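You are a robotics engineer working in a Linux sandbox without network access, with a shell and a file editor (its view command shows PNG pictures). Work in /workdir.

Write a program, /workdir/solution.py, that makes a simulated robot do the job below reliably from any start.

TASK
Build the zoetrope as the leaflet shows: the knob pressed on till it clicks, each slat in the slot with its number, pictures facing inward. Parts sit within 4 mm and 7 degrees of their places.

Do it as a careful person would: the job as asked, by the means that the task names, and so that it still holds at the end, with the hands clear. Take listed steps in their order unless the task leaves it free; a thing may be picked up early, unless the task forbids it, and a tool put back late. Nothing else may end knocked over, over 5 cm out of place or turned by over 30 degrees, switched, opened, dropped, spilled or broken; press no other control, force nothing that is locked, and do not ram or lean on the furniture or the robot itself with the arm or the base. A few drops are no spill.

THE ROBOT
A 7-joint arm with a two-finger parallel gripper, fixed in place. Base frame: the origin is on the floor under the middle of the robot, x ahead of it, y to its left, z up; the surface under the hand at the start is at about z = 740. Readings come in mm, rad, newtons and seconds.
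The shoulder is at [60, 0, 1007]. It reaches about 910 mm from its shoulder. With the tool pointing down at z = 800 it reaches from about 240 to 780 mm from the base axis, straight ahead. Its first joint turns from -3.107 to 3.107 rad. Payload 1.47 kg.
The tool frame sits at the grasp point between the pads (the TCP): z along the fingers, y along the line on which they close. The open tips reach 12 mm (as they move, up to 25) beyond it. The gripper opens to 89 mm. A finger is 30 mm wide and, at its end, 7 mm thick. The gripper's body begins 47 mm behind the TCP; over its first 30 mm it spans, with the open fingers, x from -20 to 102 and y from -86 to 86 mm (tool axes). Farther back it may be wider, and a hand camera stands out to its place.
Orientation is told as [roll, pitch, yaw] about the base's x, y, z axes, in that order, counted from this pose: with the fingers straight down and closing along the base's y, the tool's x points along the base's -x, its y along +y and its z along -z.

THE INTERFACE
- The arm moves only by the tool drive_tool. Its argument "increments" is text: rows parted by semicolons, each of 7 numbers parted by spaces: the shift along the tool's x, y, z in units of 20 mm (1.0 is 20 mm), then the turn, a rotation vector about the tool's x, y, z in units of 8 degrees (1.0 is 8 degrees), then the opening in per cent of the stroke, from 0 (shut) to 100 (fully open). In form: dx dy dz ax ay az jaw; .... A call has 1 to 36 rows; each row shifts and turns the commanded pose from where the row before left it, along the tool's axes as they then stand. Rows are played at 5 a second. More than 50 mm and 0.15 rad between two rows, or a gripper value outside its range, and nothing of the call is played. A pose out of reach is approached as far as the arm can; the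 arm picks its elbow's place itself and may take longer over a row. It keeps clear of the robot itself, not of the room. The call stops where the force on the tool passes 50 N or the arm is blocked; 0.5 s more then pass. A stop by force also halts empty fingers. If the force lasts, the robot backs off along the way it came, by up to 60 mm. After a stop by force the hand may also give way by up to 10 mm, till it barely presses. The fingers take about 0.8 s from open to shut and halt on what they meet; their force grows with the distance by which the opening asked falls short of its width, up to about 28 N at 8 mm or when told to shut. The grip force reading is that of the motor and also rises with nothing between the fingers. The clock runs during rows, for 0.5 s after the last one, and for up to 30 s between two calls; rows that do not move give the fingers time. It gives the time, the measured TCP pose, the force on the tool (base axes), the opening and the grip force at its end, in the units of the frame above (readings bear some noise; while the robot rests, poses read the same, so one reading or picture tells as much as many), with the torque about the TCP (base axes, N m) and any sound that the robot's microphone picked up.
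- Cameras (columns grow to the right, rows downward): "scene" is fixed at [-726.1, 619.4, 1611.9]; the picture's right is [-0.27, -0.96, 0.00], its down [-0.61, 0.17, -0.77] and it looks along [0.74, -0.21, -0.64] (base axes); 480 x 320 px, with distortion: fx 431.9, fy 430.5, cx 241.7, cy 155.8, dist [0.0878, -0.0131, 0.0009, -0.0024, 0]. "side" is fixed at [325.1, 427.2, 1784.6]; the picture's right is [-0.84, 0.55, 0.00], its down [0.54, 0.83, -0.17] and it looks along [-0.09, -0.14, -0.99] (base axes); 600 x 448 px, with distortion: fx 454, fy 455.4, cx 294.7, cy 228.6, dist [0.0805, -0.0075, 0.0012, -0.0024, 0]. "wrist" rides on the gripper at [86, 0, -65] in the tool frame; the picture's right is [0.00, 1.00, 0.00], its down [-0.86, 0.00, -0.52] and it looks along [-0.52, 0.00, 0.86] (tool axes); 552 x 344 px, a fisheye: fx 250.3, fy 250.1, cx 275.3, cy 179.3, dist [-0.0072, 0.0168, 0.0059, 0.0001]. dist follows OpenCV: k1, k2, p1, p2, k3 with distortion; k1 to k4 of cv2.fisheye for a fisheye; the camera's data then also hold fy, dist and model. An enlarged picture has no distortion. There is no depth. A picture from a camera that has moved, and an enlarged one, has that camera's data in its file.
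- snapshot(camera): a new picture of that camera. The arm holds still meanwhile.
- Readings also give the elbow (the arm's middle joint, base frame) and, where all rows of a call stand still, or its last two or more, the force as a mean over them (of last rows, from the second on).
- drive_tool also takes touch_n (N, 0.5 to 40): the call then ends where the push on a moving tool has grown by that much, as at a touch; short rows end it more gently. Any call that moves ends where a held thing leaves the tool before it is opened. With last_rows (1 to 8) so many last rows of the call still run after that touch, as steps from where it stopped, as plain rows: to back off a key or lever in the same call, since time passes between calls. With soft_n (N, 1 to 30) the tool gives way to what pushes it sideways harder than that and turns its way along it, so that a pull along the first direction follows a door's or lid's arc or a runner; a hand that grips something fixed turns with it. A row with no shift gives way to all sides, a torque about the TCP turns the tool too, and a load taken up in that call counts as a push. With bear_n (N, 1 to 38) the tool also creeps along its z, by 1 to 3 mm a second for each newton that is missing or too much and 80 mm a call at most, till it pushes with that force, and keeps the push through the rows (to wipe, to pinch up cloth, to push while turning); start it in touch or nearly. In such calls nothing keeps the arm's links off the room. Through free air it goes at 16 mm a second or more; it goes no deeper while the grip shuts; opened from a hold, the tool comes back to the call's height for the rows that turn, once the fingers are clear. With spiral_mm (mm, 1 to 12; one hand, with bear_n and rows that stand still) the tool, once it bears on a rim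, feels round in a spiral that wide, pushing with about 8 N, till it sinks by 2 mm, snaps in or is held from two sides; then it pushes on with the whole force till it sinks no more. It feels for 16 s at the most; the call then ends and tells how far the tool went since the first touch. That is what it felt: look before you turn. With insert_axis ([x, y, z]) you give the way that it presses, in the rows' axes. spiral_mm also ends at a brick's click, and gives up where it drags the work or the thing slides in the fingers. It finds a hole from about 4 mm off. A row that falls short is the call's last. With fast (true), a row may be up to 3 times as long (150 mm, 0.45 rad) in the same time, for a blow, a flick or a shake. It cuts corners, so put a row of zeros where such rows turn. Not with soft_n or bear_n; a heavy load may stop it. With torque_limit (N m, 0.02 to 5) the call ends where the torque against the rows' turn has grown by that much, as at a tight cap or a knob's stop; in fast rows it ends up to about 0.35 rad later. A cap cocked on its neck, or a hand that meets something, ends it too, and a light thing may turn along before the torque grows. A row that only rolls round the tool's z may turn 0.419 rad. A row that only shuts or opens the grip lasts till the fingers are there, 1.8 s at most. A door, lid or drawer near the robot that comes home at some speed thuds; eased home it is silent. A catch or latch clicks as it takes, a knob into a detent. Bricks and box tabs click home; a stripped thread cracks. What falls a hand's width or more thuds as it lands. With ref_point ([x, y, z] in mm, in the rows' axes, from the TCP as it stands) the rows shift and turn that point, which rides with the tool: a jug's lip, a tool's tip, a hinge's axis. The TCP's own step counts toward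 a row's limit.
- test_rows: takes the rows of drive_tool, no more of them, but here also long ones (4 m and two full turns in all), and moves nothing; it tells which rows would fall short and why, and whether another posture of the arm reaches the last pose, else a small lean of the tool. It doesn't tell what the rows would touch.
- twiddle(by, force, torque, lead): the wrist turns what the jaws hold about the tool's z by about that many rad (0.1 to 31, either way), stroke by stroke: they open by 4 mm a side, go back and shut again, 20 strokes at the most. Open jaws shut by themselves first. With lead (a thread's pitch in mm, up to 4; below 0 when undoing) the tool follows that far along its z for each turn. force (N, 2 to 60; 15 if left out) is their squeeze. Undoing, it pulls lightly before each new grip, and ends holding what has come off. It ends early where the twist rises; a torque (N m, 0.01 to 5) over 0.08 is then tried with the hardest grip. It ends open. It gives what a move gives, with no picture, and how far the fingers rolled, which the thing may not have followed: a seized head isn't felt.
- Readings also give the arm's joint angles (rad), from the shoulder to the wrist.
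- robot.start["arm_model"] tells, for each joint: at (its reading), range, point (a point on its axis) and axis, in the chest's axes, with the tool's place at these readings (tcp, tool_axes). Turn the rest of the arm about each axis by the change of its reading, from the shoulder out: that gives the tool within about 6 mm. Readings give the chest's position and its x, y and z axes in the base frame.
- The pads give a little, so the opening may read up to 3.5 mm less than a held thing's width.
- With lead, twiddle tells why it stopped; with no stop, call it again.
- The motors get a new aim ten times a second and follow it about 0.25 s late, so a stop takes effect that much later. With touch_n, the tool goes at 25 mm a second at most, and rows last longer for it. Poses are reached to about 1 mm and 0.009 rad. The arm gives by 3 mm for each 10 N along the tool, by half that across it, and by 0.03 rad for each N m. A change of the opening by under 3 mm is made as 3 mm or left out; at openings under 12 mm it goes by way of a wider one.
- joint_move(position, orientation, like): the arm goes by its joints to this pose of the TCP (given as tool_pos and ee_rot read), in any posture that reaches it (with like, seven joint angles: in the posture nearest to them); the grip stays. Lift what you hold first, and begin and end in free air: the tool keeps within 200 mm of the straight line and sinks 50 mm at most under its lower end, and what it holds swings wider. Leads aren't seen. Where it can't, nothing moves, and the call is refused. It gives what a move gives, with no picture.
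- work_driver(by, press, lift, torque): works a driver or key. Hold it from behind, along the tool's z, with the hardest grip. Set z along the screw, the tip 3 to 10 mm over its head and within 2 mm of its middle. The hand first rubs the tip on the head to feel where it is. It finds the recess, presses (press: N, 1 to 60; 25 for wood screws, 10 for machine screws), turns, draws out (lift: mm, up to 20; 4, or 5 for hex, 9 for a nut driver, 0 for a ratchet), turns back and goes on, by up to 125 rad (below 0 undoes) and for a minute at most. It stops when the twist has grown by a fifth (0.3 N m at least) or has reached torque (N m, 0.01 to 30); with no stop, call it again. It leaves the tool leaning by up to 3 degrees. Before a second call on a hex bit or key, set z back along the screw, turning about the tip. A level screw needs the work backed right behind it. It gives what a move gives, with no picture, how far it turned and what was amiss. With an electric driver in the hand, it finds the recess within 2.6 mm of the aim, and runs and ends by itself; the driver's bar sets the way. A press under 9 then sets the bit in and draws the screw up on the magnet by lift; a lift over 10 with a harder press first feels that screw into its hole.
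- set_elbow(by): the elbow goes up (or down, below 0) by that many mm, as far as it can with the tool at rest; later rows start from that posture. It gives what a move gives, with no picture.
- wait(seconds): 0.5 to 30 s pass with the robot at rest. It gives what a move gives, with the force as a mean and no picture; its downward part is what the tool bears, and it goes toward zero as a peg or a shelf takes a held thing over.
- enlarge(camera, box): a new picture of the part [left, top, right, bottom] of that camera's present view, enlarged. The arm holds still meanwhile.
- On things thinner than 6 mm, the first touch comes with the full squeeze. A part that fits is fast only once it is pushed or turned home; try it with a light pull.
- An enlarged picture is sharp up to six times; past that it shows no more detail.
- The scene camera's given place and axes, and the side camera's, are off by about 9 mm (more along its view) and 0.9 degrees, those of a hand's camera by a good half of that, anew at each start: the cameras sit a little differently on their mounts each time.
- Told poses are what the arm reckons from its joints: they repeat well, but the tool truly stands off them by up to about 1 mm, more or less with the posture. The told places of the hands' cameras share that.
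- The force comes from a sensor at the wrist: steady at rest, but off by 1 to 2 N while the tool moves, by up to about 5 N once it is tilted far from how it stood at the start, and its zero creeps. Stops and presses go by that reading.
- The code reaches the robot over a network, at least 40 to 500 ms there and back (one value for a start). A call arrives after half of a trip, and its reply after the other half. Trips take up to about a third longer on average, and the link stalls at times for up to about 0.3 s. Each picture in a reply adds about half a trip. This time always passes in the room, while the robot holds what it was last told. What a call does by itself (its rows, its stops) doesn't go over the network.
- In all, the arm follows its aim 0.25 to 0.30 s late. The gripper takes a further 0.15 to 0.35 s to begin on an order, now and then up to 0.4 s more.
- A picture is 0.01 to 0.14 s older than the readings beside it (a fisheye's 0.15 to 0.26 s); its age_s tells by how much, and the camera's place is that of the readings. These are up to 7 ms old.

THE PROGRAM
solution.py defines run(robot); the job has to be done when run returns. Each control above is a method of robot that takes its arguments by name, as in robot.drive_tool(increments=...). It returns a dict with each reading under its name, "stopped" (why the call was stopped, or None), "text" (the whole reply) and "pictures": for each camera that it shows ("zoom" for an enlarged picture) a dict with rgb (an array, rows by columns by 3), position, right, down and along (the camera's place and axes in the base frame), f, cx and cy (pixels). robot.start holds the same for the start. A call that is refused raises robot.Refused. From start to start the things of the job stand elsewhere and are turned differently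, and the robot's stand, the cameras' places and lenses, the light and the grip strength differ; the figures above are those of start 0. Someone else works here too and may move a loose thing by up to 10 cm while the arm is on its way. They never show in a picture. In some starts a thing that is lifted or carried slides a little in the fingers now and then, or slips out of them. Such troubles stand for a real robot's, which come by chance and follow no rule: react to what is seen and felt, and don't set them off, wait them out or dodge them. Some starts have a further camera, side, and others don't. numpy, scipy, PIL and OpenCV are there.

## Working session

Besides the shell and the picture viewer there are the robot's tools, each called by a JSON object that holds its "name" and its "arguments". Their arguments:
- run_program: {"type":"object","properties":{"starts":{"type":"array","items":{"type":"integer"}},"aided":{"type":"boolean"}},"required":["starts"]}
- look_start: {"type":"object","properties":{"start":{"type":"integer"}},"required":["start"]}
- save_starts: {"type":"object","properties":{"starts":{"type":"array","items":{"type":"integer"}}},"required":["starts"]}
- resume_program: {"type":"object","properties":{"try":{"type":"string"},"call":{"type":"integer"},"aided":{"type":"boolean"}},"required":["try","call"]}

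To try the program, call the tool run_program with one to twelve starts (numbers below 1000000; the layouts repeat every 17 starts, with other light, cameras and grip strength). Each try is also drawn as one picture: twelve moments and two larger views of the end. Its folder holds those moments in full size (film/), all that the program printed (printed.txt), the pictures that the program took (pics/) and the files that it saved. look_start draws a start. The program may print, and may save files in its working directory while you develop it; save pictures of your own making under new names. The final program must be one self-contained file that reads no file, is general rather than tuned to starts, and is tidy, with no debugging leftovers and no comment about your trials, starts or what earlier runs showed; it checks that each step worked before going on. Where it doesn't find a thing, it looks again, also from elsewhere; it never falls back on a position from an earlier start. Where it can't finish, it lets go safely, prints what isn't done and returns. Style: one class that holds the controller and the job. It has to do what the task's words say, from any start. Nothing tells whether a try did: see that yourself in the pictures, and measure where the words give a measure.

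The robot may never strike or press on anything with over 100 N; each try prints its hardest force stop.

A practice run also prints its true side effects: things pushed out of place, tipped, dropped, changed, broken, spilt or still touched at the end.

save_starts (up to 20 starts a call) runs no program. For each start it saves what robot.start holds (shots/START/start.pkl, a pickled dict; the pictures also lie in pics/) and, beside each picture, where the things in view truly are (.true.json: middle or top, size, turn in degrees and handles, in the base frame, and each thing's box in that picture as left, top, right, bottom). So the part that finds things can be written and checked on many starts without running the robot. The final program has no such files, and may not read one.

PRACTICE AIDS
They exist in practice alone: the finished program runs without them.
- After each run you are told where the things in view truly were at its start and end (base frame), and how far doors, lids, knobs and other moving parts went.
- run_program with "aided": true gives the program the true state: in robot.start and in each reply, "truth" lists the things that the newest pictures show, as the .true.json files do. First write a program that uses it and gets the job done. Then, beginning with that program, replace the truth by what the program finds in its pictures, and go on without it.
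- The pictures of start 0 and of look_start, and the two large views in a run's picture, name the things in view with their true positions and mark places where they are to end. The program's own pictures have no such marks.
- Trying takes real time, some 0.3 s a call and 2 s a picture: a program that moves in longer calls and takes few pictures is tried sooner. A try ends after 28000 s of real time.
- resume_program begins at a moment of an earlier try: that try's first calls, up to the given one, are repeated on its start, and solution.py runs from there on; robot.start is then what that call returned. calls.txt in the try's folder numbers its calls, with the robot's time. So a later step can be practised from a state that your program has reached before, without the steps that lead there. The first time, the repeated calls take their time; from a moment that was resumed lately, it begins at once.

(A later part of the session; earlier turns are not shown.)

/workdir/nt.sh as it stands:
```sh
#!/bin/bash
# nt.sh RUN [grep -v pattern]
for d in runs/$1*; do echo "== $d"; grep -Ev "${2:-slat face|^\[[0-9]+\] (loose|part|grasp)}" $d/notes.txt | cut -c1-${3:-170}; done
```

```bash
cd /workdir; sed -n 1,430p src/d_job.py
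```

```text
    def note(self, *words):
        pass

    # Finding the kit

    def survey(self, outward):
        stations = [carry(self.mat, [0, along, 0]) for along in (-285, -95, 95, 285)]
        if np.linalg.norm(stations[0] - self.tool[:3, 3]) > np.linalg.norm(stations[-1] - self.tool[:3, 3]):
            stations.reverse()
        return [self.look_from(station + outward * self.mat[:3, 0] + 380 * UP, station, 215) for station in stations]

    def find(self, names):
        """Looks the table over for these things, from other places while any is missing."""
        for name in names:
            self.things.pop(name, None)
        for outward in (-55, 55, -140):
            views = self.survey(outward)
            if len(names) > len(STACK):
                self.mat, self.mat_half = find_mat(views, self.things['base'][2, 3])
            missing = [name for name in names if name not in self.things]
            if 'turntable' in missing:
                self.find_turntable(views)
            if 'turntable' not in self.things:
                continue
            if any(name in SLATS for name in missing):
                self.find_slats(views, [name for name in SLATS if name in missing])
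            if any(name in SMALL_PARTS for name in missing):
                self.find_parts(views, [name for name in SMALL_PARTS if name in missing])
            if all(name in self.things for name in names):
                return
        raise Unfinished(f'not found: {[name for name in names if name not in self.things]}')

    def find_turntable(self, views):
        table = rough_turntable(views, self.mat, self.mat_half)
        if table is not None:
            self.things['turntable'] = table
            if not self.measure_loose_turntable():
                del self.things['turntable']

    def measure_loose_turntable(self):
        """Measures the turntable on the mat from above, and learns its numbers."""
        centre = self.things['turntable'][:3, 3]
        view = self.look_from(centre + 240 * UP, centre, 118)
        table = rough_turntable([view], self.mat, self.mat_half)
        if table is None:
            return False
        for _ in range(2):
            table = turn_to_numbers(view, table)
            score, table = settle('turntable', table, [view], [5, 5, .01, .001, .001, .05], (span(6), span(6), [0]))
        self.note('turntable', table[:3, 3], bearing_of(table[:3, 0]) / DEGREE - 90, score)
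        self.things['turntable'] = table
        if score < .6 or not within(view, project(view, carry(table, pieces_of('turntable')[-1]))).all():
            return False
        self.band, self.glyphs = number_band(view, table), table_glyphs(view, table)
        return True

    def above_holders(self, points, _view):
        return points[:, 2] > self.mat[2, 3] + 15

    def find_slats(self, views, names):
        """Looks at the face of every unknown slat and reads its number."""
        under = self.relief(8, without=SMALL_PARTS)
        places = [frame for score, frame in scan_slats(views, self.mat, self.mat_half)
                  if score > .2 and under(frame[None, :3, 3])[0] < self.mat[2, 3] + 5][:len(names) + 5]
        likely, spare = places[:len(names)], places[len(names):]
        self.things.update({f'unread {index}': frame for index, frame in enumerate(likely)})
        found = []
        while len(found) < len(names) and likely + spare:
            likely.sort(key=lambda frame: distance(frame, self.tool))
            frame = (likely or spare).pop(0)
            target = carry(frame, 14 * UP)
            view = self.look_from(target - 125 * frame[:3, 1] + 165 * UP, target, 56)
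            score, frame = settle('slat', frame, [view], [2, 2, .01, .003, .003, .02],
                                  (span(26, 1.3), span(10, .8), [0]), self.above_holders)
            likeness = [(slat_glyph(view, frame) * self.glyphs[SLATS.index(name)]).sum() for name in names]
            self.note('slat face', names[np.argmax(likeness)], frame[:3, 3], score, np.sort(likeness)[-2:])
            if score > .5 and max(likeness) > .7 and all(distance(frame, other) > 30 for other, _ in found):
                found.append((frame, likeness))
        self.things = {name: frame for name, frame in self.things.items() if not name.startswith('unread')}
        if found:
            for row, column in zip(*linear_sum_assignment([likeness for _, likeness in found], maximize=True)):
                self.things[names[column]] = found[row][0]
                self.things[HOLDERS[SLATS.index(names[column])]] = raised(found[row][0], (HOLDER[2] - SLAT[2]) / 2)

    def find_parts(self, views, names):
        """Gives each of the small parts the place that fits it best."""
        under, places = self.relief(5), []
        sightings = [(strength, place, view) for view in views
                     for strength, place in standing_out(view, raised(self.mat, 5), self.mat_half + [35, 90])]
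        for _, place, view in sorted(sightings, key=lambda sighting: -sighting[0]):
            if self.in_sight(place, view.frame[:3, 3], under) and all(np.linalg.norm(place - other) > 7 for other in places):
                places.append(place)
        finds = []
        for place, name in product(places[:24], names):
            seen = [view for view in showing(views, place) if self.in_sight(place, view.frame[:3, 3], under)]
            if seen:
                score, frame = search_part(name, place, seen, self.mat[2, 3] - np.array([0, MAT_THICKNESS]))
                colours = [colour_fits(name, colour) for colour in colour_of(name, frame, seen)]
                finds.append((score * (.2 + .8 * np.mean(colours or [0])), name, frame))
        spots, table = [], {}
        for score, name, frame in sorted(finds, key=lambda find: -find[0]):
            if score > .3:
                near = [index for index, spot in enumerate(spots) if np.hypot(*(spot - frame[:3, 3])[:2]) < 14]
                if not near:
                    spots.append(frame[:3, 3])
                table.setdefault((near[0] if near else len(spots) - 1, name), (score, frame))
        scores = np.array([[table.get((spot, name), [0])[0] for name in names] for spot in range(len(spots))])
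        for spot, column in zip(*linear_sum_assignment(scores.reshape(-1, len(names)), maximize=True)):
            if scores[spot, column]:
                self.things[names[column]] = table[spot, names[column]][1]
                self.note('part', names[column], scores[spot, column], self.things[names[column]][:3, 3], tilt_of(self.things[names[column]]) / DEGREE, len(places))

    def evidence(self, view):
        """Per pixel: 1 where something colourless shows that is no known thing, below 0 where nothing of the kind lies."""
        tool = view.told @ inverse(self.told_camera)
        hand = hand_points(self.opening)
        fingers = [carry(tool, hand[(hand[:, 2] > -50) & (side * hand[:, 1] > 0)]) for side in (-1, 1)]
        holders = [carry(self.things[name], corners_of(HOLDER)) for name in HOLDERS if name in self.things]
        margin = np.ones((int(5 * pixels_per_mm(view, self.mat[:3, 3])) | 1,) * 2)
        white = cv2.morphologyEx(np.uint8(view.rgb.min(2) > 150), cv2.MORPH_OPEN, margin) > 0
        known = cv2.dilate(np.uint8(silhouette(view, self.bodies([*HOLDERS, 'turntable']) + fingers)), margin) > 0
        known |= (cv2.dilate(np.uint8(silhouette(view, self.bodies(HOLDERS))), margin) > 0) & ~white
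        rows, columns = view.rgb.shape[:2]
        ground = on_level(view, grid(np.arange(rows), np.arange(columns))[:, ::-1], self.mat[2, 3])
        beyond = (np.abs(carry(inverse(self.mat), ground)[:, :2]) > self.mat_half + [40, 120]).any(1).reshape(rows, columns)
        plain = is_plain(view.rgb)
        new = cv2.morphologyEx(np.uint8(plain & ~known & ~beyond), cv2.MORPH_OPEN, np.ones((5, 5)))
        hiding = (known | silhouette(view, holders)) & ~is_green(view.rgb)
        return new - 1.5 * (~plain & ~hiding)

    # Taking hold

    def measure_loose(self, name, views):
        """Measures a loose round thing in close pictures. Tells whether it is still there."""
        frame = self.things[name]
        if name == 'turntable':
            score, frame = settle(name, frame, views, [2, 2, .3, .003, .003, .02], (span(5), span(5), [0]))
        else:
            floor = frame[2, 3] - depth_of(name, frame[:3, :3])
            levels = self.mat[2, 3] - np.array([0, 4.5, MAT_THICKNESS]) if len(views) == 1 else floor + span(3, 1.5)
            score, frame = search_part(name, frame[:3, 3], views, levels, 8 if len(views) == 1 else 4.8)
            if not any(colour_fits(name, colour) for colour in colour_of(name, frame, views)):
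                score = 0
            if name != 'knob' and frame[2, 2] < 0:
                frame = turned(frame, [np.pi, 0, 0])
            upright = pose([*frame[:2, 3], self.mat[2, 3] + depth_of(name, np.eye(3))])
            if tilt_of(frame) < 20 * DEGREE and distance(upright, frame) < 6:
                level_score, upright = settle(name, upright, views, [2, 2, .03, 1e-4, 1e-4, 1e-4], (span(3), span(3), [0]))
                if level_score > score - .06 > 0:
                    score, frame = level_score, upright
        last = support(name, frame, views[-1:])[0]
        self.note('loose', name, len(views), frame[:3, 3], tilt_of(frame) / DEGREE, score, last)
        if min(score, last) < .42:
            return False
        self.things[name] = frame
        return True

    def seat_of(self, name):
        """The height of a stacked thing's origin."""
        heights = [depth_of(other, np.eye(3)) + depth_of(other, FINGERS_DOWN) for other in STACK[:STACK.index(name)]]
        return self.things['base'][2, 3] + BOSS_TOP + sum(heights) + depth_of(name, np.eye(3))

    def on_spindle(self, name, yaw, height=None):
        return pose([*self.things['base'][:2, 3], self.seat_of(name) if height is None else height], turn(yaw * UP))

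    def front(self):
        """The direction of the drum's side that lies toward both the slats' holders and the robot."""
        field = np.mean([self.things[holder][:3, 3] for holder in HOLDERS], 0)
        toward_field, toward_robot = unit(([field, SHOULDER] - self.things['base'][:3, 3])[:, :2])
        return bearing_of(toward_field + .6 * toward_robot)

    def plan_placing(self, name, hold, under=None):
        """The best yaw for a held part on the spindle, with its cost; None if there is none."""
        tip = self.things['base'][2, 3] + SPINDLE_TOP + depth_of(name, np.eye(3))
        options = []
        for yaw in np.arange(24) * np.pi / 12:
            low, high = (self.on_spindle(name, yaw, height) @ inverse(hold) for height in (None, tip + HOVER))
            if reachable(low, 5) and reachable(high, 5):
                cost = .15 * abs(to_polar(high)[5] - to_polar(self.tool)[5]) + .1 * abs(to_polar(high)[5])
                if name == 'turntable':
                    cost += 2 * abs(wrap(yaw - self.front() - 30 * DEGREE))
                if under:
                    cost += max(-self.clearance(raised(low, 15), hand_points(width_of(name) + GAP), under), 0) / 5
                options.append((cost, yaw))
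        return min(options, default=None)

    def plan_grasp(self, name):
        """The best pose in which to shut the fingers on a round thing."""
        frame, width = self.things[name], width_of(name)
        _, bottom, top = ROUND[name][0][-1]
        under, wide = self.relief(3, without=[name]), self.relief(10, without=SMALL_PARTS + [name])
        points = hand_points(width + GAP, width)
        sides = [frame] if name in ('knob', 'turntable') else [frame, turned(frame, [np.pi, 0, 0])]
        line = np.outer(np.linspace(max(bottom, -top), top, 9), UP)
        now, options = to_polar(self.tool), []
        headings = np.arange(0, 360, 30 if name == 'turntable' else 10) * DEGREE
        for side, heading, lean in product(sides, headings, np.r_[-72:0:8, 0:33:4] * DEGREE):
            rise = bearing_of(side[2, :2]) if tilt_of(side) > DEGREE and name != 'turntable' else 0
            aimed = side @ tool_pose((0, 0, 0), rise + heading, lean)
            if aimed[2, 2] > -np.cos(52 * DEGREE):
                continue
            deepest = aimed @ pose([np.clip(22 * aimed[2, 0], -8, 8), 0, top + 5 - fingertips(width)])
            tool = self.back_off(deepest, points, under, top + 6.5)
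            if tool is not None and reachable(tool, 3) and reachable(raised(tool, 40), 3):
                touch = carry(inverse(tool) @ side, line)
                covered = np.mean((abs(touch[:, 0]) < 14) & (touch[:, 2] < fingertips(width) - .5))
                crowded = self.clearance(raised(tool, 12), hand_points(width + GAP + 8), under) < 4
                hidden = not self.in_sight(frame[:3, 3], carry(raised(tool, 40), self.told_camera[:3, 3]), wide)
                cost = (4 * (1 - covered) + abs(lean) + 4 * max(LEAST_LEAN - lean, 0) + 3 * (lean < LEAST_LEAN)
                        + .5 * (np.pi - tilt_of(tool)) + abs(tool[2, 1]) + crowded + .4 * hidden
                        + .25 * abs(to_polar(tool)[5] - now[5]) + .05 * abs(to_polar(tool)[5]))
                options.append((cost, tool, side, lean))
        best = None
        for cost, tool, side, lean in sorted(options, key=lambda option: option[0])[:40]:
            placing = self.plan_placing(name, inverse(tool) @ side) if lean >= LEAST_LEAN else (0, None)
            if placing and (best is None or cost + placing[0] < best[0]):
                best = cost + placing[0], tool, side, lean
        if best is None:
            raise Unfinished(f'no way to take the {name}')
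        self.note('grasp', name, best[0], 'lean', best[3] / DEGREE, to_polar(best[1])[[0, 2]], to_polar(best[1])[3:] / DEGREE)
        return best[1], best[2]

    def take(self, name, tool, frame, feel=0.):
        """Comes down on a thing from above, shuts the fingers and lifts it. It may feel for the ground on the way."""
        opening = self.opening
        self.drive([raised(tool, self.tool[2, 3] - tool[2, 3])], rest=1)
        down = self.descend(tool[2, 3] + 2 * feel, 4, 5, slack=2.5)
        if down and (not feel or self.descend(tool[2, 3] - feel, 1, 3, slack=2 * feel + 1)):
            self.set_opening(0)
            hold = between_pads(inverse(reading_pose(self.reading)) @ frame, name)
            self.note('shut', name, self.reading['opening'], self.reading['finger_force'], self.reading['wrist_force'])
            if -4.5 < self.reading['opening'] - width_of(name, hold) < 2.5:
                self.held, self.hold = name, hold
                self.drive([raised(self.tool, LIFT)], pace=12, rest=1)
                return True
            self.set_opening(opening)
        self.drive([raised(self.tool, 40)])
        return False

    def approach(self, name):
        """Measures a round thing from above and again from the hand's place over it. Gives the grasp, if it is there."""
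        centre = self.things[name][:3, 3]
        views = [] if name == 'turntable' else [self.look_from(centre + 175 * UP, centre, 45)]
        if not (self.measure_loose(name, views) if views else self.measure_loose_turntable()):
            return None
        self.opening = width_of(name) + GAP
        tool, frame = self.plan_grasp(name)
        for _ in range(3):
            self.travel(raised(tool, 40))
            view = self.look(frame[:3, 3], 105 if name == 'turntable' else 45)
            if not self.in_sight(frame[:3, 3], view.frame[:3, 3], self.relief(8, without=SMALL_PARTS + [name])):
                return tool, frame
            views.append(view)
            if not self.measure_loose(name, views):
                return None
            tool, frame = self.plan_grasp(name)
            step = inverse(self.tool) @ raised(tool, 40)
            if np.linalg.norm(step[:3, 3]) < 15 and np.linalg.norm(turn_vector(step[:3, :3])) < .3:
                return tool, frame
        self.travel(raised(tool, 40))
        return tool, frame

    def pick_round(self, name):
        for _ in range(5):
            self.mind_posture()
            grasp = self.approach(name)
            if grasp is None:
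                self.find([name])
            elif self.take(name, *grasp):
                return
        raise Unfinished(f'the {name} could not be taken')

    def let_go(self, opening, rise):
        if self.held:
            self.things[self.held] = self.tool @ self.hold
        self.held = None
        self.set_opening(opening)
        self.drive([raised(self.tool, rise)], pace=20, rest=3)

    # The stack

    def measure_hold(self, view):
        """Measures how a round thing sits in the fingers."""
        name, tool = self.held, reading_pose(self.reading)
        yaw = bearing_of(self.hold[1, :2]) - np.pi / 2
        square = pose(rotation=turn((round(yaw * 6 / np.pi) * np.pi / 6 if name == 'turntable' else yaw) * UP))
        frame = tool @ self.hold @ square
        spin = .01 if name == 'turntable' else 1e-4

        def off_pads(points, _view):
            return np.abs(np.abs(carry(inverse(frame), points)[:, 1]) - width_of(name) / 2) > 1.5

        score, found = settle(name, frame, [view], [1, 1, 1, .001, .001, spin], ([0], span(2, .5), span(1)), off_pads)
        first = score
        for slip in np.array([0, -8, 8, -18, 18]) * DEGREE:
            other = settle(name, turned(frame, [0, slip, 0]), [view], [1, 1, 1, .002, .1, spin],
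                           (span(6), span(1.5, .75), span(9)), off_pads)
            if other[0] > score + .04:
                score, found = other
        hold = inverse(tool) @ found @ inverse(square)
        self.note('hold', name, first, score, (hold[:3, 3] - self.hold[:3, 3]), turn_vector(hold[:3, :3] @ self.hold[:3, :3].T) / DEGREE)
        if score > .5:
            self.hold = hold

    def measure_spindle(self, view):
        base = self.things['base']
        score, found = settle('base', base, [view], [1, 1, .001, 1e-5, 1e-5, 1e-5], (span(1, .5), span(1, .5), [0]),
                              lambda points, _: points[:, 2] > base[2, 3] + SPINDLE_TOP - 12)
        self.note('spindle', score, found[:3, 3] - base[:3, 3])
        if score > .5 and distance(found, base) < 1.5:
            self.things['base'] = found

    def thread(self, name):
        """Puts the held part on the spindle and lets it go."""
        foot = depth_of(name, np.eye(3))
        tip = self.things['base'][2, 3] + SPINDLE_TOP + foot
        _, yaw = self.plan_placing(name, self.hold, self.relief(3, without=['base']))

        def at(height):
            return self.on_spindle(name, yaw, height) @ inverse(self.hold)

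        def threaded():
            return self.tool[2, 3] < at(tip - 4)[2, 3]

        for _ in range(4):
            self.travel(at(tip + HOVER))
            if name == 'turntable':
                view = self.look(carry(self.tool, [35, 0, 30]), 75)
            else:
                view = self.look(self.on_spindle(name, yaw, tip + HOVER / 2 - 2)[:3, 3], 46)
                self.measure_spindle(view)
            self.measure_hold(view)
            self.drive([at(tip + HOVER), at(tip + 10)], pace=20, rest=3)
            self.descend(at(tip - 7)[2, 3], 1.5, 6)
            if not threaded():
                self.drive(rest=3, bear_n=10, spiral_mm=4, insert_axis=(-self.tool[2, :3]).tolist())
                self.tool = reading_pose(self.reading)
                self.note('spiral', self.tool[2, 3] - at(tip)[2, 3], self.reading['text'].split('\n')[-1])
            if threaded():
                break
            self.drive([raised(self.tool, at(tip + HOVER)[2, 3] - self.tool[2, 3])], pace=10)
        else:
            raise Unfinished(f'the {name} does not go onto the spindle')
        lowest, points = at(self.seat_of(name)), hand_points(width_of(name) + 6, width_of(name))
        lowest = raised(lowest, max(2.5 - self.clearance(lowest, points, self.relief(2)), 0) + .5)
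        if self.tool[2, 3] > lowest[2, 3]:
            self.descend(lowest[2, 3], 3, 12, slack=4, tries=4)
        self.note('down', name, self.tool[2, 3] - lowest[2, 3], (self.tool @ self.hold)[2, 3] - self.seat_of(name), self.reading['wrist_force'])
        self.let_go(width_of(name) + 6, tip - foot + 45 - self.tool[2, 3])

    def press_knob(self):
        """Presses the knob with the shut fingertips till it clicks."""
        top = carry(self.things['knob'], depth_of('knob', FINGERS_DOWN) * UP)
        outward = bearing_of(top - SHOULDER)
        options = [tool_pose(top, outward, lean * DEGREE) @ pose([15 * (lean > 0), 0, -fingertips(0)]) for lean in range(0, 40, 5)]
        tool = next(tool for tool in options if reachable(raised(tool, 30), 3))
        self.opening = 0
        for _ in range(3):
            self.travel(raised(tool, 30))
            zero = np.array(self.reading['wrist_force'])
            self.descend(tool[2, 3] - 10, 3, 4)
            heard = ''
            for force in (15, 23, 31, 38, 38, 44):
                push = np.array(self.reading['wrist_force']) - zero
                eased = pose(np.clip(.13 * push, -2, 2) * [1, 1, 0]) @ self.tool
                if force > 38:
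                    self.drive([raised(eased, -.3 * (force - push[2]))], pace=1, rest=4)
                else:
                    self.drive([eased], rest=6, bear_n=force, insert_axis=(-self.tool[2, :3]).tolist())
                self.note('press', force, reading_pose(self.reading)[:3, 3] - tool[:3, 3], self.reading['wrist_force'], self.reading['stopped'])
                heard += self.reading['text']
                clicked = 'snap' in heard or 'click' in heard
                if clicked:
                    break
            self.drive([raised(self.tool, 35)], pace=10, rest=3)
            self.tool = reading_pose(self.reading)
            if clicked:
                return
        raise Unfinished('the knob does not click')

    def height_on_spindle(self, name):
        """How far over its seat a part sits on the spindle; None if it is not there."""
        seat = self.on_spindle(name, 0)
        if name == 'turntable':
            view = self.look(seat[:3, 3], 115)
            seat = turn_to_numbers(view, seat, self.band)
        else:
            view = self.look(seat[:3, 3] + 8 * UP, 45)
        spread = [.2, .2, 2, .005, .005, .02 if name == 'turntable' else 1e-4]
        score, frame = settle(name, seat, [view], spread, (span(1), span(1), span(1.5, .75)))
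        above = settle(name, raised(seat, 12), [view], spread, ([0], [0], span(10, .7)))
        if above[0] > score + .1:
            score, frame = above
        self.note('seated', name, score, frame[:3, 3] - seat[:3, 3], tilt_of(frame) / DEGREE)
        if score < .45:
            return None
        self.things[name] = frame
        return frame[2, 3] - seat[2, 3]

    def lean_of_hold(self):
        """The tool's lean at which the held part stands upright."""
        return np.arctan2(self.hold[0, 2], -self.hold[2, 2])

    def free_spots(self, room):
        """Spots of the mat with that much room round them, well away from the spindle, the nearest first."""
        spots = carry(self.mat, grid(*(span(size - 50, 15) for size in self.mat_half), [0]))
        spots = [spot for spot in spots[self.relief(room)(spots) < self.mat[2, 3] + 1]
                 if np.linalg.norm(spot - self.things['base'][:3, 3]) > ELBOW_ROOM + 20
                 and 330 < np.hypot(*(spot - SHOULDER)[:2]) < 640]
        return sorted(spots, key=lambda spot: np.linalg.norm(spot - self.tool[:3, 3]))

    def set_down(self, name):
        """Sets the held part upright on a free spot of the mat."""
        under, points = self.relief(3), hand_points(width_of(name) + 8, width_of(name))
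        leans = set(np.maximum(self.lean_of_hold(), np.array([-30, -26, -22, -18]) * DEGREE))
        options = []
        for spot in self.free_spots(48)[:16]:
            for heading, lean in product(np.arange(24) * np.pi / 12, leans):
                tool = tool_pose(spot, heading, lean) @ pose(-self.hold[:3, 3])
                rest = depth_of(name, (tool @ self.hold)[:3, :3]) + .5
                fall = max(1.5 - self.clearance(raised(tool, rest), points, under), 0)
                tool = raised(tool, rest + fall)
                if reachable(tool, 5) and reachable(raised(tool, 40), 5):
                    cost = fall / 20 + tilt_of(tool @ self.hold) + .05 * abs(to_polar(tool)[5] - to_polar(self.tool)[5])
                    options.append((cost, fall, tool))
        if not options:
            raise Unfinished(f'no free spot to stand the {name} on')
        _, fall, tool = min(options, key=lambda option: option[0])
        self.note('set down', name, fall, tilt_of(tool @ self.hold) / DEGREE, tool[:3, 3])
```

```bash
cd /workdir; sed -n 431,850p src/d_job.py; cat src/z_dev.py src/x_resc.py src/x_full.py
```

```text
        self.travel(raised(tool, 30))
        self.descend(tool[2, 3], 2.5, 4)
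        self.let_go(width_of(name) + 8, 40)

    def make_room(self):
        """Moves the parts away that the turntable would hang over."""
        for name in STACK[STACK.index('turntable') + 1:]:
            for _ in range(3):
                if apart(self.things[name], self.things['base']) < ELBOW_ROOM - 8:
                    try:
                        self.pick_round(name)
                        self.set_down(name)
                    except Dropped:
                        self.find([name])

    def stack(self, name):
        """Gets a part onto the spindle, standing it upright first where it has to."""
        for _ in range(6):
            if name == 'turntable':
                self.make_room()
            try:
                self.pick_round(name)
                if self.lean_of_hold() < LEAST_LEAN - DEGREE:
                    self.set_down(name)
                    continue
                self.thread(name)
            except Dropped:
                self.note('DROPPED', name, self.tool[:3, 3])
                del self.things[name]
                self.opening = width_of(name) + 6
                tip = carry(self.things['base'], SPINDLE_TOP * UP)
                self.look_from(tip + 100 * UP - 80 * level(bearing_of(tip - SHOULDER)), tip - 40 * UP, 60)
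            if self.height_on_spindle(name) is not None:
                return
            self.find([name])
        raise Unfinished(f'the {name} is not on the spindle')

    # The slats

    def slot(self, name, turned=0.):
        table = self.things['turntable']
        return self.on_spindle('turntable', bearing_of(table[:3, 0]) + turned, table[2, 3]) @ slot_frame(SLATS.index(name) + 1)

    def plan_slat(self, name, turned=0.):
        """How to hold a slat so that both its holder and its slot are in reach; None if they are not."""
        options = []
        for side, lean in product((0, np.pi), np.array([0, 6, 12, 18, 24]) * DEGREE):
            grip = slat_grip(side, lean)
            start, end = self.things[name] @ grip, self.slot(name, turned) @ grip
            if all(reachable(tool, 4) for tool in (start, raised(start, 105), end, raised(end, SLAT_HOVER))):
                swing = abs(to_polar(start)[5] - to_polar(end)[5]) + abs(to_polar(start)[5] - to_polar(self.tool)[5])
                options.append((10 * lean + .2 * swing, grip))
        return min(options, key=lambda option: option[0], default=(0, None))[1]

    def measure_turntable(self, view):
        """Measures the turntable on the spindle by the slots that no slat hides."""
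        table = turn_to_numbers(view, self.on_spindle('turntable', 0, self.things['turntable'][2, 3]), self.band)
        slats = [table @ slot_frame(SLATS.index(name) + 1) for name in self.done if name in SLATS]
        hidden = np.zeros(view.rgb.shape[:2], np.uint8)
        for slat in slats + ([self.tool @ self.hold] if self.held else []):
            corners = project(view, carry(slat, grid(span(21, 42), span(3, 6), span(40, 66) + 14)))
            cv2.fillConvexPoly(hidden, cv2.convexHull(np.rint(corners).astype(np.int32)), 1)

        def shown(points, _view):
            columns, rows = np.clip(np.rint(project(view, points)), 0, np.array(hidden.shape[::-1]) - 1).astype(int).T
            return (hidden[rows, columns] == 0) & (np.hypot(*(points - table[:3, 3])[:, :2].T) > 30)

        score, table = settle('turntable', table, [view], [1, 1, .01, 1e-4, 1e-4, .01], (span(2), span(2), [0]), shown)
        self.note('table', score, table[:3, 3] - self.things['turntable'][:3, 3], wrap(bearing_of(table[:3, 0]) - bearing_of(self.things['turntable'][:3, 0])) / DEGREE)
        if score > .3:
            self.things['turntable'] = table
            self.things['base'][:2, 3] = table[:2, 3]
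            self.things.update({name: self.slot(name) for name in SLATS if name in self.done})
        return score > .3

    def look_at_drum(self):
        centre = self.things['turntable'][:3, 3]
        view = self.look_from(centre + 270 * UP, centre + 30 * UP, 112)
        self.measure_turntable(view)
        return view

    def off_front(self, name, turned=0.):
        return abs(wrap(bearing_of(self.slot(name, turned)[:3, 1]) - self.front()))

    def bring_slot_round(self, name):
        """Turns the drum by a seated slat till this slot, with the next ones, lies at its front."""
        waiting = [name] + [other for other in SLAT_ORDER if other not in self.done and other != name][:2]

        def merit(angle):
            offsets = [self.off_front(other, angle) for other in waiting]
            count = ([offset < 40 * DEGREE for offset in offsets] + [False]).index(False)
            return count - max(offsets[:count], default=0)

        for _ in range(4):
            if self.off_front(name) < 50 * DEGREE and self.plan_slat(name) is not None:
                return
            wanted = max(span(180, 5) * DEGREE, key=merit)
            arcs = []
            for handle, side, total in product(SLATS, (0, np.pi), (wanted, wanted - np.sign(wanted) * 2 * np.pi)):
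                if handle not in self.done or abs(total) > 220 * DEGREE:
                    continue
                arc, count = [], int(abs(total) / (5 * DEGREE)) + 2
                for angle in np.linspace(0, total, count):
                    tool = self.slot(handle, angle) @ slat_grip(side, 0)
                    if not reachable(raised(tool, 45), 4):
                        break
                    arc.append(tool)
                if len(arc) > 1:
                    swing = abs(to_polar(arc[0])[5] - to_polar(self.tool)[5])
                    arcs.append((count - len(arc) + count / 20 + swing / 5, arc))
            if not arcs:
                break
            arc = min(arcs, key=lambda option: option[0])[1]
            self.note('turn', wanted / DEGREE, len(arc) * 5)
            self.mind_posture()
            self.opening = 2 * SLAT_OPENING
            self.travel(raised(arc[0], 45))
            if self.descend(arc[0][2, 3], 5, 4):
                self.set_opening(0)
                self.drive(arc[1:], rest=3)
                self.note('turned', self.reading['wrist_force'], self.reading['stopped'])
                self.things['turntable'] = self.tool @ inverse(arc[0]) @ self.things['turntable']
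            self.let_go(SLAT_OPENING, 45)
            self.look_at_drum()

    def stands_in(self, name, seat):
        """Looks at a slot from the side that a slat's picture would face. Measures the slat if it stands there."""
        target = carry(seat, 8 * UP)
        view = self.look_from(target - 125 * seat[:3, 1] + 170 * UP, target, 58)

        def above_slot(points, _view):
            return points[:, 2] > seat[2, 3] - 26

        _, frame = settle_standing(seat, view, (span(6, .75), span(1, .5), np.arange(-2, 12, .7)), above_slot)
        frame = fit('slat', frame, [view], [1, .05, .3, .003, .05, .01], (1, .7, .5), above_slot)
        score = support('slat', frame, [view], keep=above_slot)[0]
        likeness = (slat_glyph(view, frame) * self.glyphs[SLATS.index(name)]).sum()
        self.note('stands', name, score, likeness, (inverse(seat) @ frame)[:3, 3], turn_vector((inverse(seat) @ frame)[:3, :3]) / DEGREE)
        if min(score, likeness) > .5:
            self.things[name] = frame
        return min(score, likeness) > .5

    def free_seats(self, name):
        """The poses in which a slat can stand in a holder that no other slat is in, facing either way."""
        others = [self.things[other] for other in SLATS if other != name and other in self.things]
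        return [turned(raised(self.things[holder], (SLAT[2] - HOLDER[2]) / 2), facing * UP)
                for holder, facing in product(HOLDERS, (0, np.pi))
                if all(apart(self.things[holder], other) > 35 for other in others)]

    def look_round(self, target, height, radius):
        """Pictures of a place from three sides, the side of the drum left out."""
        base = self.things['base'][:3, 3]
        open_side = bearing_of(target - base if np.linalg.norm(target - base) < 190 else SHOULDER - target)
        return [self.look_from(target + height * (UP + .5 * level(open_side + angle * DEGREE)), target, radius)
                for angle in (-85, 0, 85)]

    def measure_fallen(self, name, views):
        """Finds a slat in any pose in these pictures. Tells how well it fits."""
        self.things.pop(name, None)
        evidence, fits = [self.evidence(view) for view in views], []
        for seed in range(3):
            cover, frame = search_slat(views, evidence, self.mat[2, 3], seed)
            if cover > .15:
                frame = fit('slat', turn_right_way(frame, views), views, [3, 3, 3, .1, .1, .1], (3, 2, 1.5, 1))
                frame = fit('slat', turn_right_way(frame, views), views, [2, 2, 2, .05, .05, .05], (1.5, 1, .7, .5))
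                fits.append((support('slat', frame, showing(views, frame[:3, 3]))[0], frame))
        if not fits:
            return 0
        score, frame = best_of(fits)
        corners = carry(frame, corners_of(SLAT * [1, 0, 1]))
        floor = self.ground(frame[:3, 3]) + SLAT[1] / 2
        if np.abs(corners[:, 2] - floor).max() < 3:
            frame = pose([*frame[:2, 3], floor], turn(np.cross(frame[:3, 1], np.sign(frame[2, 1]) * UP)) @ frame[:3, :3])
        self.things[name] = frame
        self.note('fallen', name, cover, [round(float(f[0]), 2) for f in fits], self.things[name][:3, 3], tilt_of(self.things[name]) / DEGREE, self.things[name][2, :2])
        return score

    def find_slat(self, name):
        """Looks for a slat in the slots near the place where it was last, then round that place, then all over."""
        last = self.things[name]
        for seat in [self.slot(name)] + self.free_seats(name):
            if apart(seat, last) < 45 and seat[:3, 1] @ last[:3, 1] > .5 and self.stands_in(name, seat):
                return
        del self.things[name]
        place = np.r_[last[:2, 3], self.mat[2, 3]]
        for outward in (None, -55, 55):
            if self.measure_fallen(name, self.survey(outward) if outward else self.look_round(place, 290, 150)):
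                if self.measure_fallen(name, self.look_round(self.things[name][:3, 3], 190, 70)) > .4:
                    return
        self.things[name] = last
        raise Unfinished(f'{name} is not in sight')

    def way_out(self, frame):
        """The level shift that takes a slat out from under the turntable."""
        table = self.things['turntable']
        points = carry(frame, pieces_of('slat')[0]) - table[:3, 3]
        nearest = np.hypot(*points[points[:, 2] < FLOOR - 5, :2].T).min(initial=np.inf)
        return pose(max(106 - nearest, 0) * level(bearing_of(frame[:3, 3] - table[:3, 3])))

    def edge_grips(self, frame, under):
        """The tool's poses in which it can take a fallen slat by its long edges, each after its cost."""
        points = hand_points(SLAT[0] + GAP, SLAT[0])
        tips = points[:, 2] > fingertips(SLAT[0]) - 12
        line, way_out, grips = np.outer(span(SLAT[2] / 2, .5), UP), self.way_out(frame), []
        for side, slant, height, offset in product((-1, 1), span(170, 10) * DEGREE, (30, 12, -12, -30), (-10, 0, 10)):
            tool = frame @ edge_grip(side, slant, height, offset)
            if tool[2, 2] > -np.cos(MOST_SLANT) or not (reachable(tool, 4) and reachable(raised(tool, 50), 4)):
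                continue
            placed = carry(tool, points)
            tool = raised(tool, max((under(placed) - placed[:, 2] + 4 * ~tips).max(), 0))
            x, _, z = carry(inverse(tool) @ frame, line).T
            contact = np.sum((abs(x) < 15) & (abs(z - fingertips(SLAT[0]) + 9) < 9)) / 2
            if contact > 2.2 and z.min() > -35 and self.clearance(raised(way_out @ tool, LIFT), points, under) > 4:
                grips.append((3 / contact + (np.pi - tilt_of(tool)) ** 2 + abs(height) / 100, tool))
        return grips

    def plan_move(self, frame, grips, goals, under, fall):
        """The best grip and goal for moving a fallen slat, letting it go no higher than that; None if there is none."""
        options = []
        for (cost, tool), goal in product(grips, goals):
            end = goal @ inverse(frame) @ tool
            if end[2, 2] < -np.cos(MOST_SLANT):
                options.append((cost + (np.pi - tilt_of(end)) ** 2 + distance(tool, end) / 600, tool, end))
        for _, tool, end in sorted(options, key=lambda option: option[0]):
            if reachable(end, 5) and reachable(raised(end, 60), 5):
                lack = max((1 if fall else 6) - self.clearance(end, hand_points(SLAT[0] + GAP, SLAT[0]), under), 0)
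                if lack <= fall:
                    return tool, raised(end, lack) @ inverse(tool) @ frame
        return None

    def stand(self, name, seat):
        """Stands the slat that is held by its edges in a holder."""
        holder = raised(seat, (HOLDER[2] - SLAT[2]) / 2)
        self.travel(raised(seat @ inverse(self.hold), 32))
        view, tool = self.look(carry(seat, 4 * UP), 62), reading_pose(self.reading)
        hold = self.hold
        score, frame = best_of([settle('slat', turned(tool @ hold, [droop, 0, 0]), [view], [.5, 1.5, 1.5, .05, .003, .003],
                                       (span(1), span(6), span(6))) for droop in span(12, 6) * DEGREE])
        self.note('edge hold', score, (inverse(tool @ hold) @ frame)[:3, 3], turn_vector((inverse(tool @ hold) @ frame)[:3, :3]) / DEGREE)
        if score > .5:
            self.hold = inverse(tool) @ frame
        score, found = settle('holder', holder, [view], [1, 1, .001, 1e-4, 1e-4, .005], (span(1.5, .5), span(1.5, .5), [0]))
        self.note('holder', score, (inverse(holder) @ found)[:3, 3])
        if score > .5 and distance(found, holder) < 3:
            seat = found @ inverse(holder) @ seat
        for miss in sorted(grid(span(1.5, 1.5), span(3, 1.5), [0]), key=lambda miss: np.hypot(1.5 * miss[0], miss[1])):
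            end = seat @ pose(miss) @ inverse(self.hold)
            self.drive([raised(self.tool, end[2, 3] + 21 - self.tool[2, 3]), raised(end, 21)], pace=10, rest=3)
            if self.descend(end[2, 3] + 1, 1.2, 3, slack=6):
                break
        self.note('stood', miss, self.tool[2, 3] - end[2, 3])

    def drag(self, name, under):
        """Draws a lying slat with the shut fingertips to where there is room beside its edges."""
        frame, snug = self.things[name], self.relief(0, without=[name])
        skin, shut = carry(frame, pieces_of('slat')[0]), hand_points(0)
        grip = tool_pose(np.r_[frame[:2, 3], self.mat[2, 3]], bearing_of(frame[:3, 2])) @ pose(-fingertips(SLAT[0]) * UP)
        touches = [tool_pose(carry(frame, height * UP) + SLAT[1] / 2 * UP, bearing_of(frame[:3, 2]) + heading) @ pose(-fingertips(0) * UP)
                   for height in (0, 14, -14, 28, -28) for heading in np.arange(12) * np.pi / 6]
        touches = [tool for tool in touches if self.clearance(tool, shut, under) > 0]

        def fouling(move):
            points = carry(move, skin)
            return np.sum(snug(points) > self.mat[2, 3] + 1)

        for x, y, spin in sorted(grid(span(80, 8), span(80, 8), span(90, 15) * DEGREE), key=lambda move: np.hypot(*move[:2]) + 30 * abs(move[2])):
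            path = [pose(frame[:3, 3] + [share * x, share * y, 0], turn(share * spin * UP)) @ pose(-frame[:3, 3])
                    for share in np.linspace(0, 1, 7)]
            if (self.clearance(path[-1] @ grip, hand_points(SLAT[0] + 2 * GAP), under) < -2 or fouling(path[-1])
                    or max(map(fouling, path)) > fouling(path[0]) + 2 or np.hypot(x, y) + 30 * abs(spin) < 10):
                continue
            for tool in touches:
                leads = distance(path[-1] @ tool, tool) + 1 > max(60 * abs(spin), np.hypot(x, y) + 20 * abs(spin))
                if leads and all(reachable(raised(move @ tool, 20), 10) and self.clearance(move @ tool, shut, under) > 0 for move in path):
                    self.note('drag', name, x, y, spin / DEGREE)
                    self.opening = 0
                    self.travel(raised(tool, 25))
                    self.descend(tool[2, 3] - 5, 1.5, 3)
                    self.drive([move @ self.tool for move in path[1:]], pace=3, bear_n=5)
                    self.drive([raised(self.tool, 50)], pace=20, rest=3)
                    self.tool = reading_pose(self.reading)
                    self.things[name] = path[-1] @ frame
                    return
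        raise Unfinished(f'{name} lies where the fingers cannot take it')

    def plan_laying(self, frame, grips, seats, under):
        """A grip and a place in the open for a fallen slat, from which it can be stood up; None if there is none."""
        for fall, spot, side, face in product((5, 22), self.free_spots(55)[::5], (0, np.pi), (-np.pi / 2, np.pi / 2)):
            flat = turned(pose(spot + SLAT[1] / 2 * UP, turn((bearing_of(spot - SHOULDER) + side) * UP)), [face, 0, 0])
            plan = self.plan_move(frame, grips, [flat], under, fall)
            if plan and self.plan_move(flat, self.edge_grips(flat, under), seats, under, 0):
                return plan
        return None

    def rescue(self, name):
        """Stands a fallen slat in a holder or, where the arm can't yet, gets it out into the open."""
        frame, seats, under = self.things[name], self.free_seats(name), self.relief(3, without=[name])
        grips = self.edge_grips(frame, under)
        standing = self.plan_move(frame, grips, seats, under, 0)
        plan = standing or self.plan_laying(frame, grips, seats, under)
        if not plan:
            self.drag(name, under)
            return
        tool, goal = plan
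        self.note('rescue', name, len(grips), standing is not None, to_polar(tool)[3:] / DEGREE, to_polar(goal @ inverse(frame) @ tool)[3:] / DEGREE, goal[:3, 3])
        self.mind_posture()
        self.opening = SLAT[0] + GAP
        self.travel(raised(tool, 50))
        if self.take(name, tool, frame, feel=2.5):
            self.drive([self.way_out(frame) @ self.tool], pace=10, rest=0)
            if standing:
                self.stand(name, goal)
            else:
                self.travel(raised(goal @ inverse(self.hold), 30))
                self.descend(self.tool[2, 3] - 30, 2, 3)
            self.let_go(SLAT[0] + GAP, 60)

    def pick_slat(self, name):
        """Takes a standing slat by its upper end. Tells whether it has it."""
        grip = self.plan_slat(name)
        if grip is None:
            raise Unfinished(f'{name} and its slot are not both in reach')
        self.mind_posture()
        self.opening = SLAT_OPENING + 6
        frame = self.things[name]
        self.travel(raised(frame @ grip, SLAT_OVERLAP + 31))
        view = self.look(carry(frame, 18 * UP), 48)
        score, found = settle_standing(frame, view, (span(1.5, .5), span(.5, .5), [0]), lambda points, _: points[:, 2] > frame[2, 3] - 25)
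        self.note('slat', name, score, carry(inverse(frame) @ found, 40 * UP)[:2])
        if score > .35:
            frame = self.things[name] = found
        return self.take(name, frame @ grip, frame)

    def insert(self, name):
        """Puts the held slat into its slot and lets it go. Tells whether it surely went to the bottom."""
        taken = self.hold
        for along in (0, 0, 2, -2, 4, -4):
            self.travel(raised(self.slot(name) @ pose([0, SLAT_ASIDE, 0]) @ inverse(self.hold), SLAT_HOVER))
            tool = reading_pose(self.reading)
            view = self.look(carry(tool @ taken, [np.sign(taken[0, 0]) * SLAT[0] / 2, 0, 6]), 38)
            self.hold = inverse(tool) @ settle_hanging(tool @ taken, view)
            self.note('hold', name, (inverse(taken) @ self.hold)[:3, 3], np.sign(taken[0, 0]))
            self.measure_turntable(self.look(self.things['turntable'][:3, 3], 118))
            seated = self.slot(name) @ pose([along, 0, 0]) @ inverse(self.hold)
            self.travel(raised(seated, SLAT_HOVER))
            self.drive([raised(seated, SLAT_HOVER - 8)], rest=0)
            self.descend(seated[2, 3] + 16, 5, 5)
            self.descend(seated[2, 3] - 3, 1.1, 4, slack=4.5, tries=3)
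            height = reading_pose(self.reading)[2, 3]
            self.note('in', name, height - seated[2, 3], height - (self.slot(name) @ inverse(taken))[2, 3])
            if height < seated[2, 3] + 7.5:
                sure = height < (self.slot(name) @ inverse(taken))[2, 3] + 2
                self.let_go(SLAT_OPENING, SLAT_OVERLAP + 31)
                return sure and self.shows_in_slot(name, self.look(carry(self.slot(name), 18 * UP), 48))
            self.drive([raised(self.tool, seated[2, 3] + SLAT_HOVER - self.tool[2, 3])], pace=10)
        raise Unfinished(f'{name} does not go into its slot')

    def shows_in_slot(self, name, view):
        """Whether a picture from above shows a slat standing in this slot."""
        slot = self.slot(name)
        score, frame = settle_standing(slot, view, (span(3, .75), span(1, .5), span(2)), lambda points, _: points[:, 2] > slot[2, 3] - 22)
        self.note('shows', name, score)
        return score > .33

    def is_home(self, name):
        """Whether a slat, as last measured, stands at the bottom of its slot."""
        step = inverse(self.slot(name)) @ self.things[name]
        return np.hypot(*step[:2, 3]) < 9 and step[2, 3] < 2 and step[1, 1] > .98 and step[0, 0] > .998

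    def is_standing(self, name):
        """Whether a slat, as last measured, stands in a holder or in the drum."""
        frame = self.things[name]
        return tilt_of(frame) < 12 * DEGREE and (apart(frame, self.things['base']) < SLOT_EDGES[-1]
                                                 or any(apart(frame, self.things[holder]) < 9 for holder in HOLDERS))

    def place_slat(self, name):
        for _ in range(10):
            try:
                if self.is_standing(name):
                    self.bring_slot_round(name)
                    if self.pick_slat(name) and self.insert(name):
                        break
                else:
                    self.rescue(name)
            except Dropped:
                self.note('DROPPED', name, self.tool[:3, 3])
                self.opening = SLAT_OPENING
            if apart(self.things[name], self.things['base']) < 170:
                self.look_at_drum()
            self.find_slat(name)
            if self.is_home(name):
                break
        else:
            raise Unfinished(f'{name} is not in its slot')
        self.things[name] = self.slot(name)
        self.done.append(name)

    def build(self):
        self.find_mat_roughly()
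        self.take_posture()
        if not (self.calibrate() or self.calibrate()):
            raise Unfinished('the base could not be measured')
        self.find(STACK + SLATS)
        for name in STACK:
            self.stack(name)
            if name == 'knob':
                self.press_knob()
            self.done.append(name)
        self.look_at_drum()
        for name in SLAT_ORDER * 2:
            try:
                if name not in self.done:
                    self.place_slat(name)
            except Unfinished as problem:
                self.note('POSTPONED', problem)
                if self.held:
                    raise
        self.look_at_drum()


import pickle as _pk, traceback as _tb, time as _time
np.set_printoptions(precision=2, suppress=True, linewidth=200)
class Logged:
    def __init__(s, robot):
        s.r = robot; s.start = robot.start; s.Refused = robot.Refused; s.log = [('start', {}, dict(robot.start), '')]; s.tag = ''
    def __getattr__(s, name):
        def call(**k):
            r = getattr(s.r, name)(**k); d = dict(r)
            d['pictures'] = {c: dict(p, rgb=cv2.imencode('.png', p['rgb'], [cv2.IMWRITE_PNG_COMPRESSION, 1])[1]) for c, p in r.get('pictures', {}).items()}
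            s.log.append((name, k, d, s.tag)); return r
        return call
    def save(s): _pk.dump(s.log, open('log.pkl', 'wb'))
def _fmt(w):
    if isinstance(w, (float, np.floating)): return '%.2f' % w
    return str(w)
def devrun(robot, body, resume=False):
    L = Logged(robot); notes = []
    if resume:
        b = ZoetropeBuilder.__new__(ZoetropeBuilder); b.__dict__.update(_pk.loads(_z.decompress(_b64.b64decode(STATE)))); b.robot = L; b.reading = robot.start
    else: b = ZoetropeBuilder(L)
    def note(*w):
        notes.append('[%d] ' % (len(L.log) - 1) + ' '.join(_fmt(x) for x in w)); L.notes = notes
    b.note = note; t0 = _time.time()
    try: body(b); res = 'FINISHED'
    except Unfinished as e: res = 'UNFINISHED ' + str(e)
    except Exception: res = 'CRASH ' + _tb.format_exc()[-700:]
    for i, e in enumerate(L.log):
        if e[2].get('stopped') and 'as much as was asked' not in e[2]['stopped']: notes.append('[%d] STOP %s' % (i, e[2]['stopped']))
        for l in e[2].get('text', '').split('\n'):
            if 'sound' in l or 'heard' in l or 'reach' in l: notes.append('[%d] TEXT %s' % (i, l))
    notes.sort(key=lambda n: int(n[1:n.index(']')]))
    open('notes.txt', 'w').write('\n'.join(notes + [res]) + '\n'); L.save(); print(res, 'real %.0f s' % (_time.time() - t0))

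DROPS=('slat 1','slat 2','slat 3','slat 4')
def body(b):
    rng=np.random.default_rng(int(abs(b.tool[0,3]*b.tool[1,3])*1000)%100000+int(b.lens['rgb'].sum()%1000))
    left=set(DROPS); real=b.insert
    def insert(name):
        if name not in left: return real(name)
        left.remove(name)
        goal=raised(b.slot(name) @ pose([0, SLAT_ASIDE, 0]) @ inverse(b.hold), SLAT_HOVER)
        if rng.random()<.6: b.drive([pose([*rng.normal(size=2)*6,rng.uniform(0,50)])@b.tool],rest=0)
        else:
            top=raised(b.tool,70); a=to_polar(top); d=to_polar(goal)-a; u=rng.uniform(0,.5)
            b.drive([top]+[raised(from_polar(a+d*v),d[2]*(min(3*v,1)-v)) for v in np.linspace(0,u,5)],rest=0)
        b.note('RELEASE',name,b.tool[:3,3]); b.things[name]=b.tool@b.hold; b.held=None; b.set_opening(12)
        raise Dropped
    b.insert=insert
    b.find_mat_roughly(); b.take_posture(); b.calibrate(); b.find(STACK + SLATS)
    for name in STACK[:3]: b.stack(name); b.done.append(name)
    b.look_at_drum()
    for name in DROPS:
        try: b.place_slat(name)
        except Unfinished as e:
            b.note('POSTPONED',e)
            if b.held: raise
def run(robot): devrun(robot, body)

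def run(robot): devrun(robot, lambda b: b.build())
```

```bash
cd /workdir; ./nt.sh 015_start27 "slat face|TEXT" 170 | tail -14;  ./nt.sh 015_start22 "slat face|loose|part |grasp|TEXT|touch" 170 | tail -60
```

```text
[71] part collar 0.43 [217.39 387.96 752.63] 74.96 34
[73] loose collar 1 [215.56 379.62 761.39] 78.13 0.23 0.23
[81] part collar 0.39 [217.17 387.82 752.63] 73.86 36
[83] loose collar 1 [213.97 378.23 759.17] 88.87 0.43 0.43
[83] grasp collar 4.81 lean -40.00 [403.06 775.03] [-22.96 -43.14 -28.03]
[85] loose collar 2 [217.77 372.71 755.05] 89.20 0.32 0.30
[93] part collar 0.48 [214.36 378.99 750.99] 90.95 39
[95] loose collar 1 [214.21 377.27 753.52] 89.87 0.58 0.58
[95] grasp collar 4.83 lean -40.00 [400.76 770.3 ] [-22.68 -44.71 -26.89]
[97] loose collar 2 [214.81 376.23 750.52] 89.52 0.56 0.65
[97] grasp collar 5.09 lean -40.00 [397.08 770.35] [-22.48 -44.13 -26.99]
[100] shut collar 20.40 28.30 [0.3, -0.1, 0.5]
[101] set down collar 3.68 21.79 [223.11 497.26 779.37]
UNFINISHED the arm cannot get to a pose that it needs
[115] hold turntable 0.82 0.82 [-0.46  0.3  -0.11] [-0.02  0.11 -0.18]
[118] down turntable 0.00 0.50 [-0.1, -0.6, -1.6]
[121] seated turntable 0.73 [-0.1   0.39 -0.3 ] 0.37
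[123] table 0.97 [-0.23  0.36  0.  ] 0.05
[125] slat slat 1 0.67 [-0.    1.42]
[128] shut slat 1 2.90 24.80 [0.2, 0.0, 0.2]
[130] RELEASE slat 1 [518.18 417.81 991.71]
[131] DROPPED slat 1 [518.18 417.81 991.71]
[133] stands slat 1 0.10 0.10 [-1.15 -0.79  9.05] [-0.33  0.17  0.01]
[139] fallen slat 1 0.78 [0.66, 0.66, 0.67] [517.46 417.38 789.34] 0.05 [-0. -0.]
[145] fallen slat 1 0.90 [0.77, 0.77, 0.77] [517.7  417.15 789.58] 0.12 [-0.  0.]
[145] rescue slat 1 171 True [-16.56 -25.08 -33.66] [  3.51 -30.18   6.31] [528.23 375.71 789.36]
[150] shut slat 1 40.00 27.10 [0.7, -0.6, -0.5]
[154] edge hold 0.74 [-0.49  0.92 -0.1 ] [-0.13  0.01 -0.01]
[154] holder 0.68 [-0.35  0.51 -0.  ]
[156] stood [0. 0. 0.] 1.00
[160] stands slat 1 0.98 0.97 [-0.06 -3.25 -0.4 ] [ 6.87 -0.17  0.09]
[162] slat slat 1 0.66 [-0.5  -0.46]
[165] shut slat 1 2.90 24.70 [0.4, 0.0, 0.1]
[168] hold slat 1 [ 1.4  -1.03  0.  ] -1.00
[169] table 0.94 [0.13 0.18 0.  ] -0.02
[173] in slat 1 -2.03 -2.03
[176] shows slat 1 0.55
[176] turn 25.00 35
[180] turned [1.1, -0.5, 0.4] None
[184] table 0.97 [-0.5 -0.1  0. ] 1.20
[184] turn 0.00 10
[188] turned [1.2, -0.5, 0.3] None
[192] table 0.97 [-0.07 -0.13  0.  ] -0.15
[192] turn 0.00 10
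[196] turned [0.7, 0.0, 0.3] None
[200] table 0.97 [0.39 0.16 0.  ] -0.04
[200] turn 0.00 10
[204] turned [0.6, 0.2, 0.5] None
[208] table 0.97 [-0.21 -0.22  0.  ] -0.36
[208] POSTPONED slat 2 and its slot are not both in reach
[210] slat slat 3 0.64 [-0.5   1.42]
[213] shut slat 3 2.90 24.60 [0.3, 0.3, 0.3]
[215] RELEASE slat 3 [404.43 342.57 883.87]
[216] DROPPED slat 3 [404.43 342.57 883.87]
[218] stands slat 3 0.37 0.33 [-0.04  2.33  2.58] [-3.68 -0.58  0.16]
[224] fallen slat 3 2.57 [0.68, 0.68, 0.68] [435.47 373.54 756.53] 98.39 [-0.01 -0.99]
[230] fallen slat 3 2.71 [0.7, 0.7, 0.7] [436.19 373.67 757.83] 99.40 [-0.01 -0.99]
[230] rescue slat 3 35 False [0.34 9.4  0.23] [-0.   -0.   88.74] [284.08 466.16 754.28]
[235] shut slat 3 40.00 27.90 [0.2, -1.3, 5.2]
[243] table 0.97 [-0.43 -0.04  0.  ] -0.00
[249] fallen slat 3 2.73 [0.73, 0.73, 0.73] [283.15 467.51 750.78] 90.00 [ 0. -1.]
[255] fallen slat 3 2.70 [0.73, 0.73, 0.73] [283.09 467.12 750.78] 90.00 [-0. -1.]
[255] rescue slat 3 73 True [-30.     0.41  89.23] [  0.25 -60.57   0.05] [405.52 343.09 789.43]
[260] shut slat 3 40.00 27.70 [-0.5, -1.0, 4.1]
[264] edge hold 0.94 [-0.8   0.57 -0.51] [ 0.28  0.35 -0.06]
[264] holder 0.71 [-0.58  1.55 -0.  ]
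[294] stood [1.5 3.  0. ] 12.22
[298] stands slat 3 0.24 0.46 [-4.57 -1.49  2.27] [ 2.67 -0.22 -0.05]
[304] fallen slat 3 2.83 [0.69, 0.69, 0.69] [375.95 313.95 753.1 ] 105.66 [0.   0.96]
[310] fallen slat 3 3.12 [0.83, 0.83, 0.83] [376.15 313.42 752.9 ] 105.38 [0.   0.96]
[310] rescue slat 3 63 False [  0.27 -15.38   1.36] [ -0.    -0.   -91.14] [284.08 466.16 752.01]
[315] shut slat 3 40.00 27.50 [0.8, -1.9, 4.6]
[322] POSTPONED the arm cannot get to a pose that it needs
UNFINISHED the arm cannot get to a pose that it needs
```

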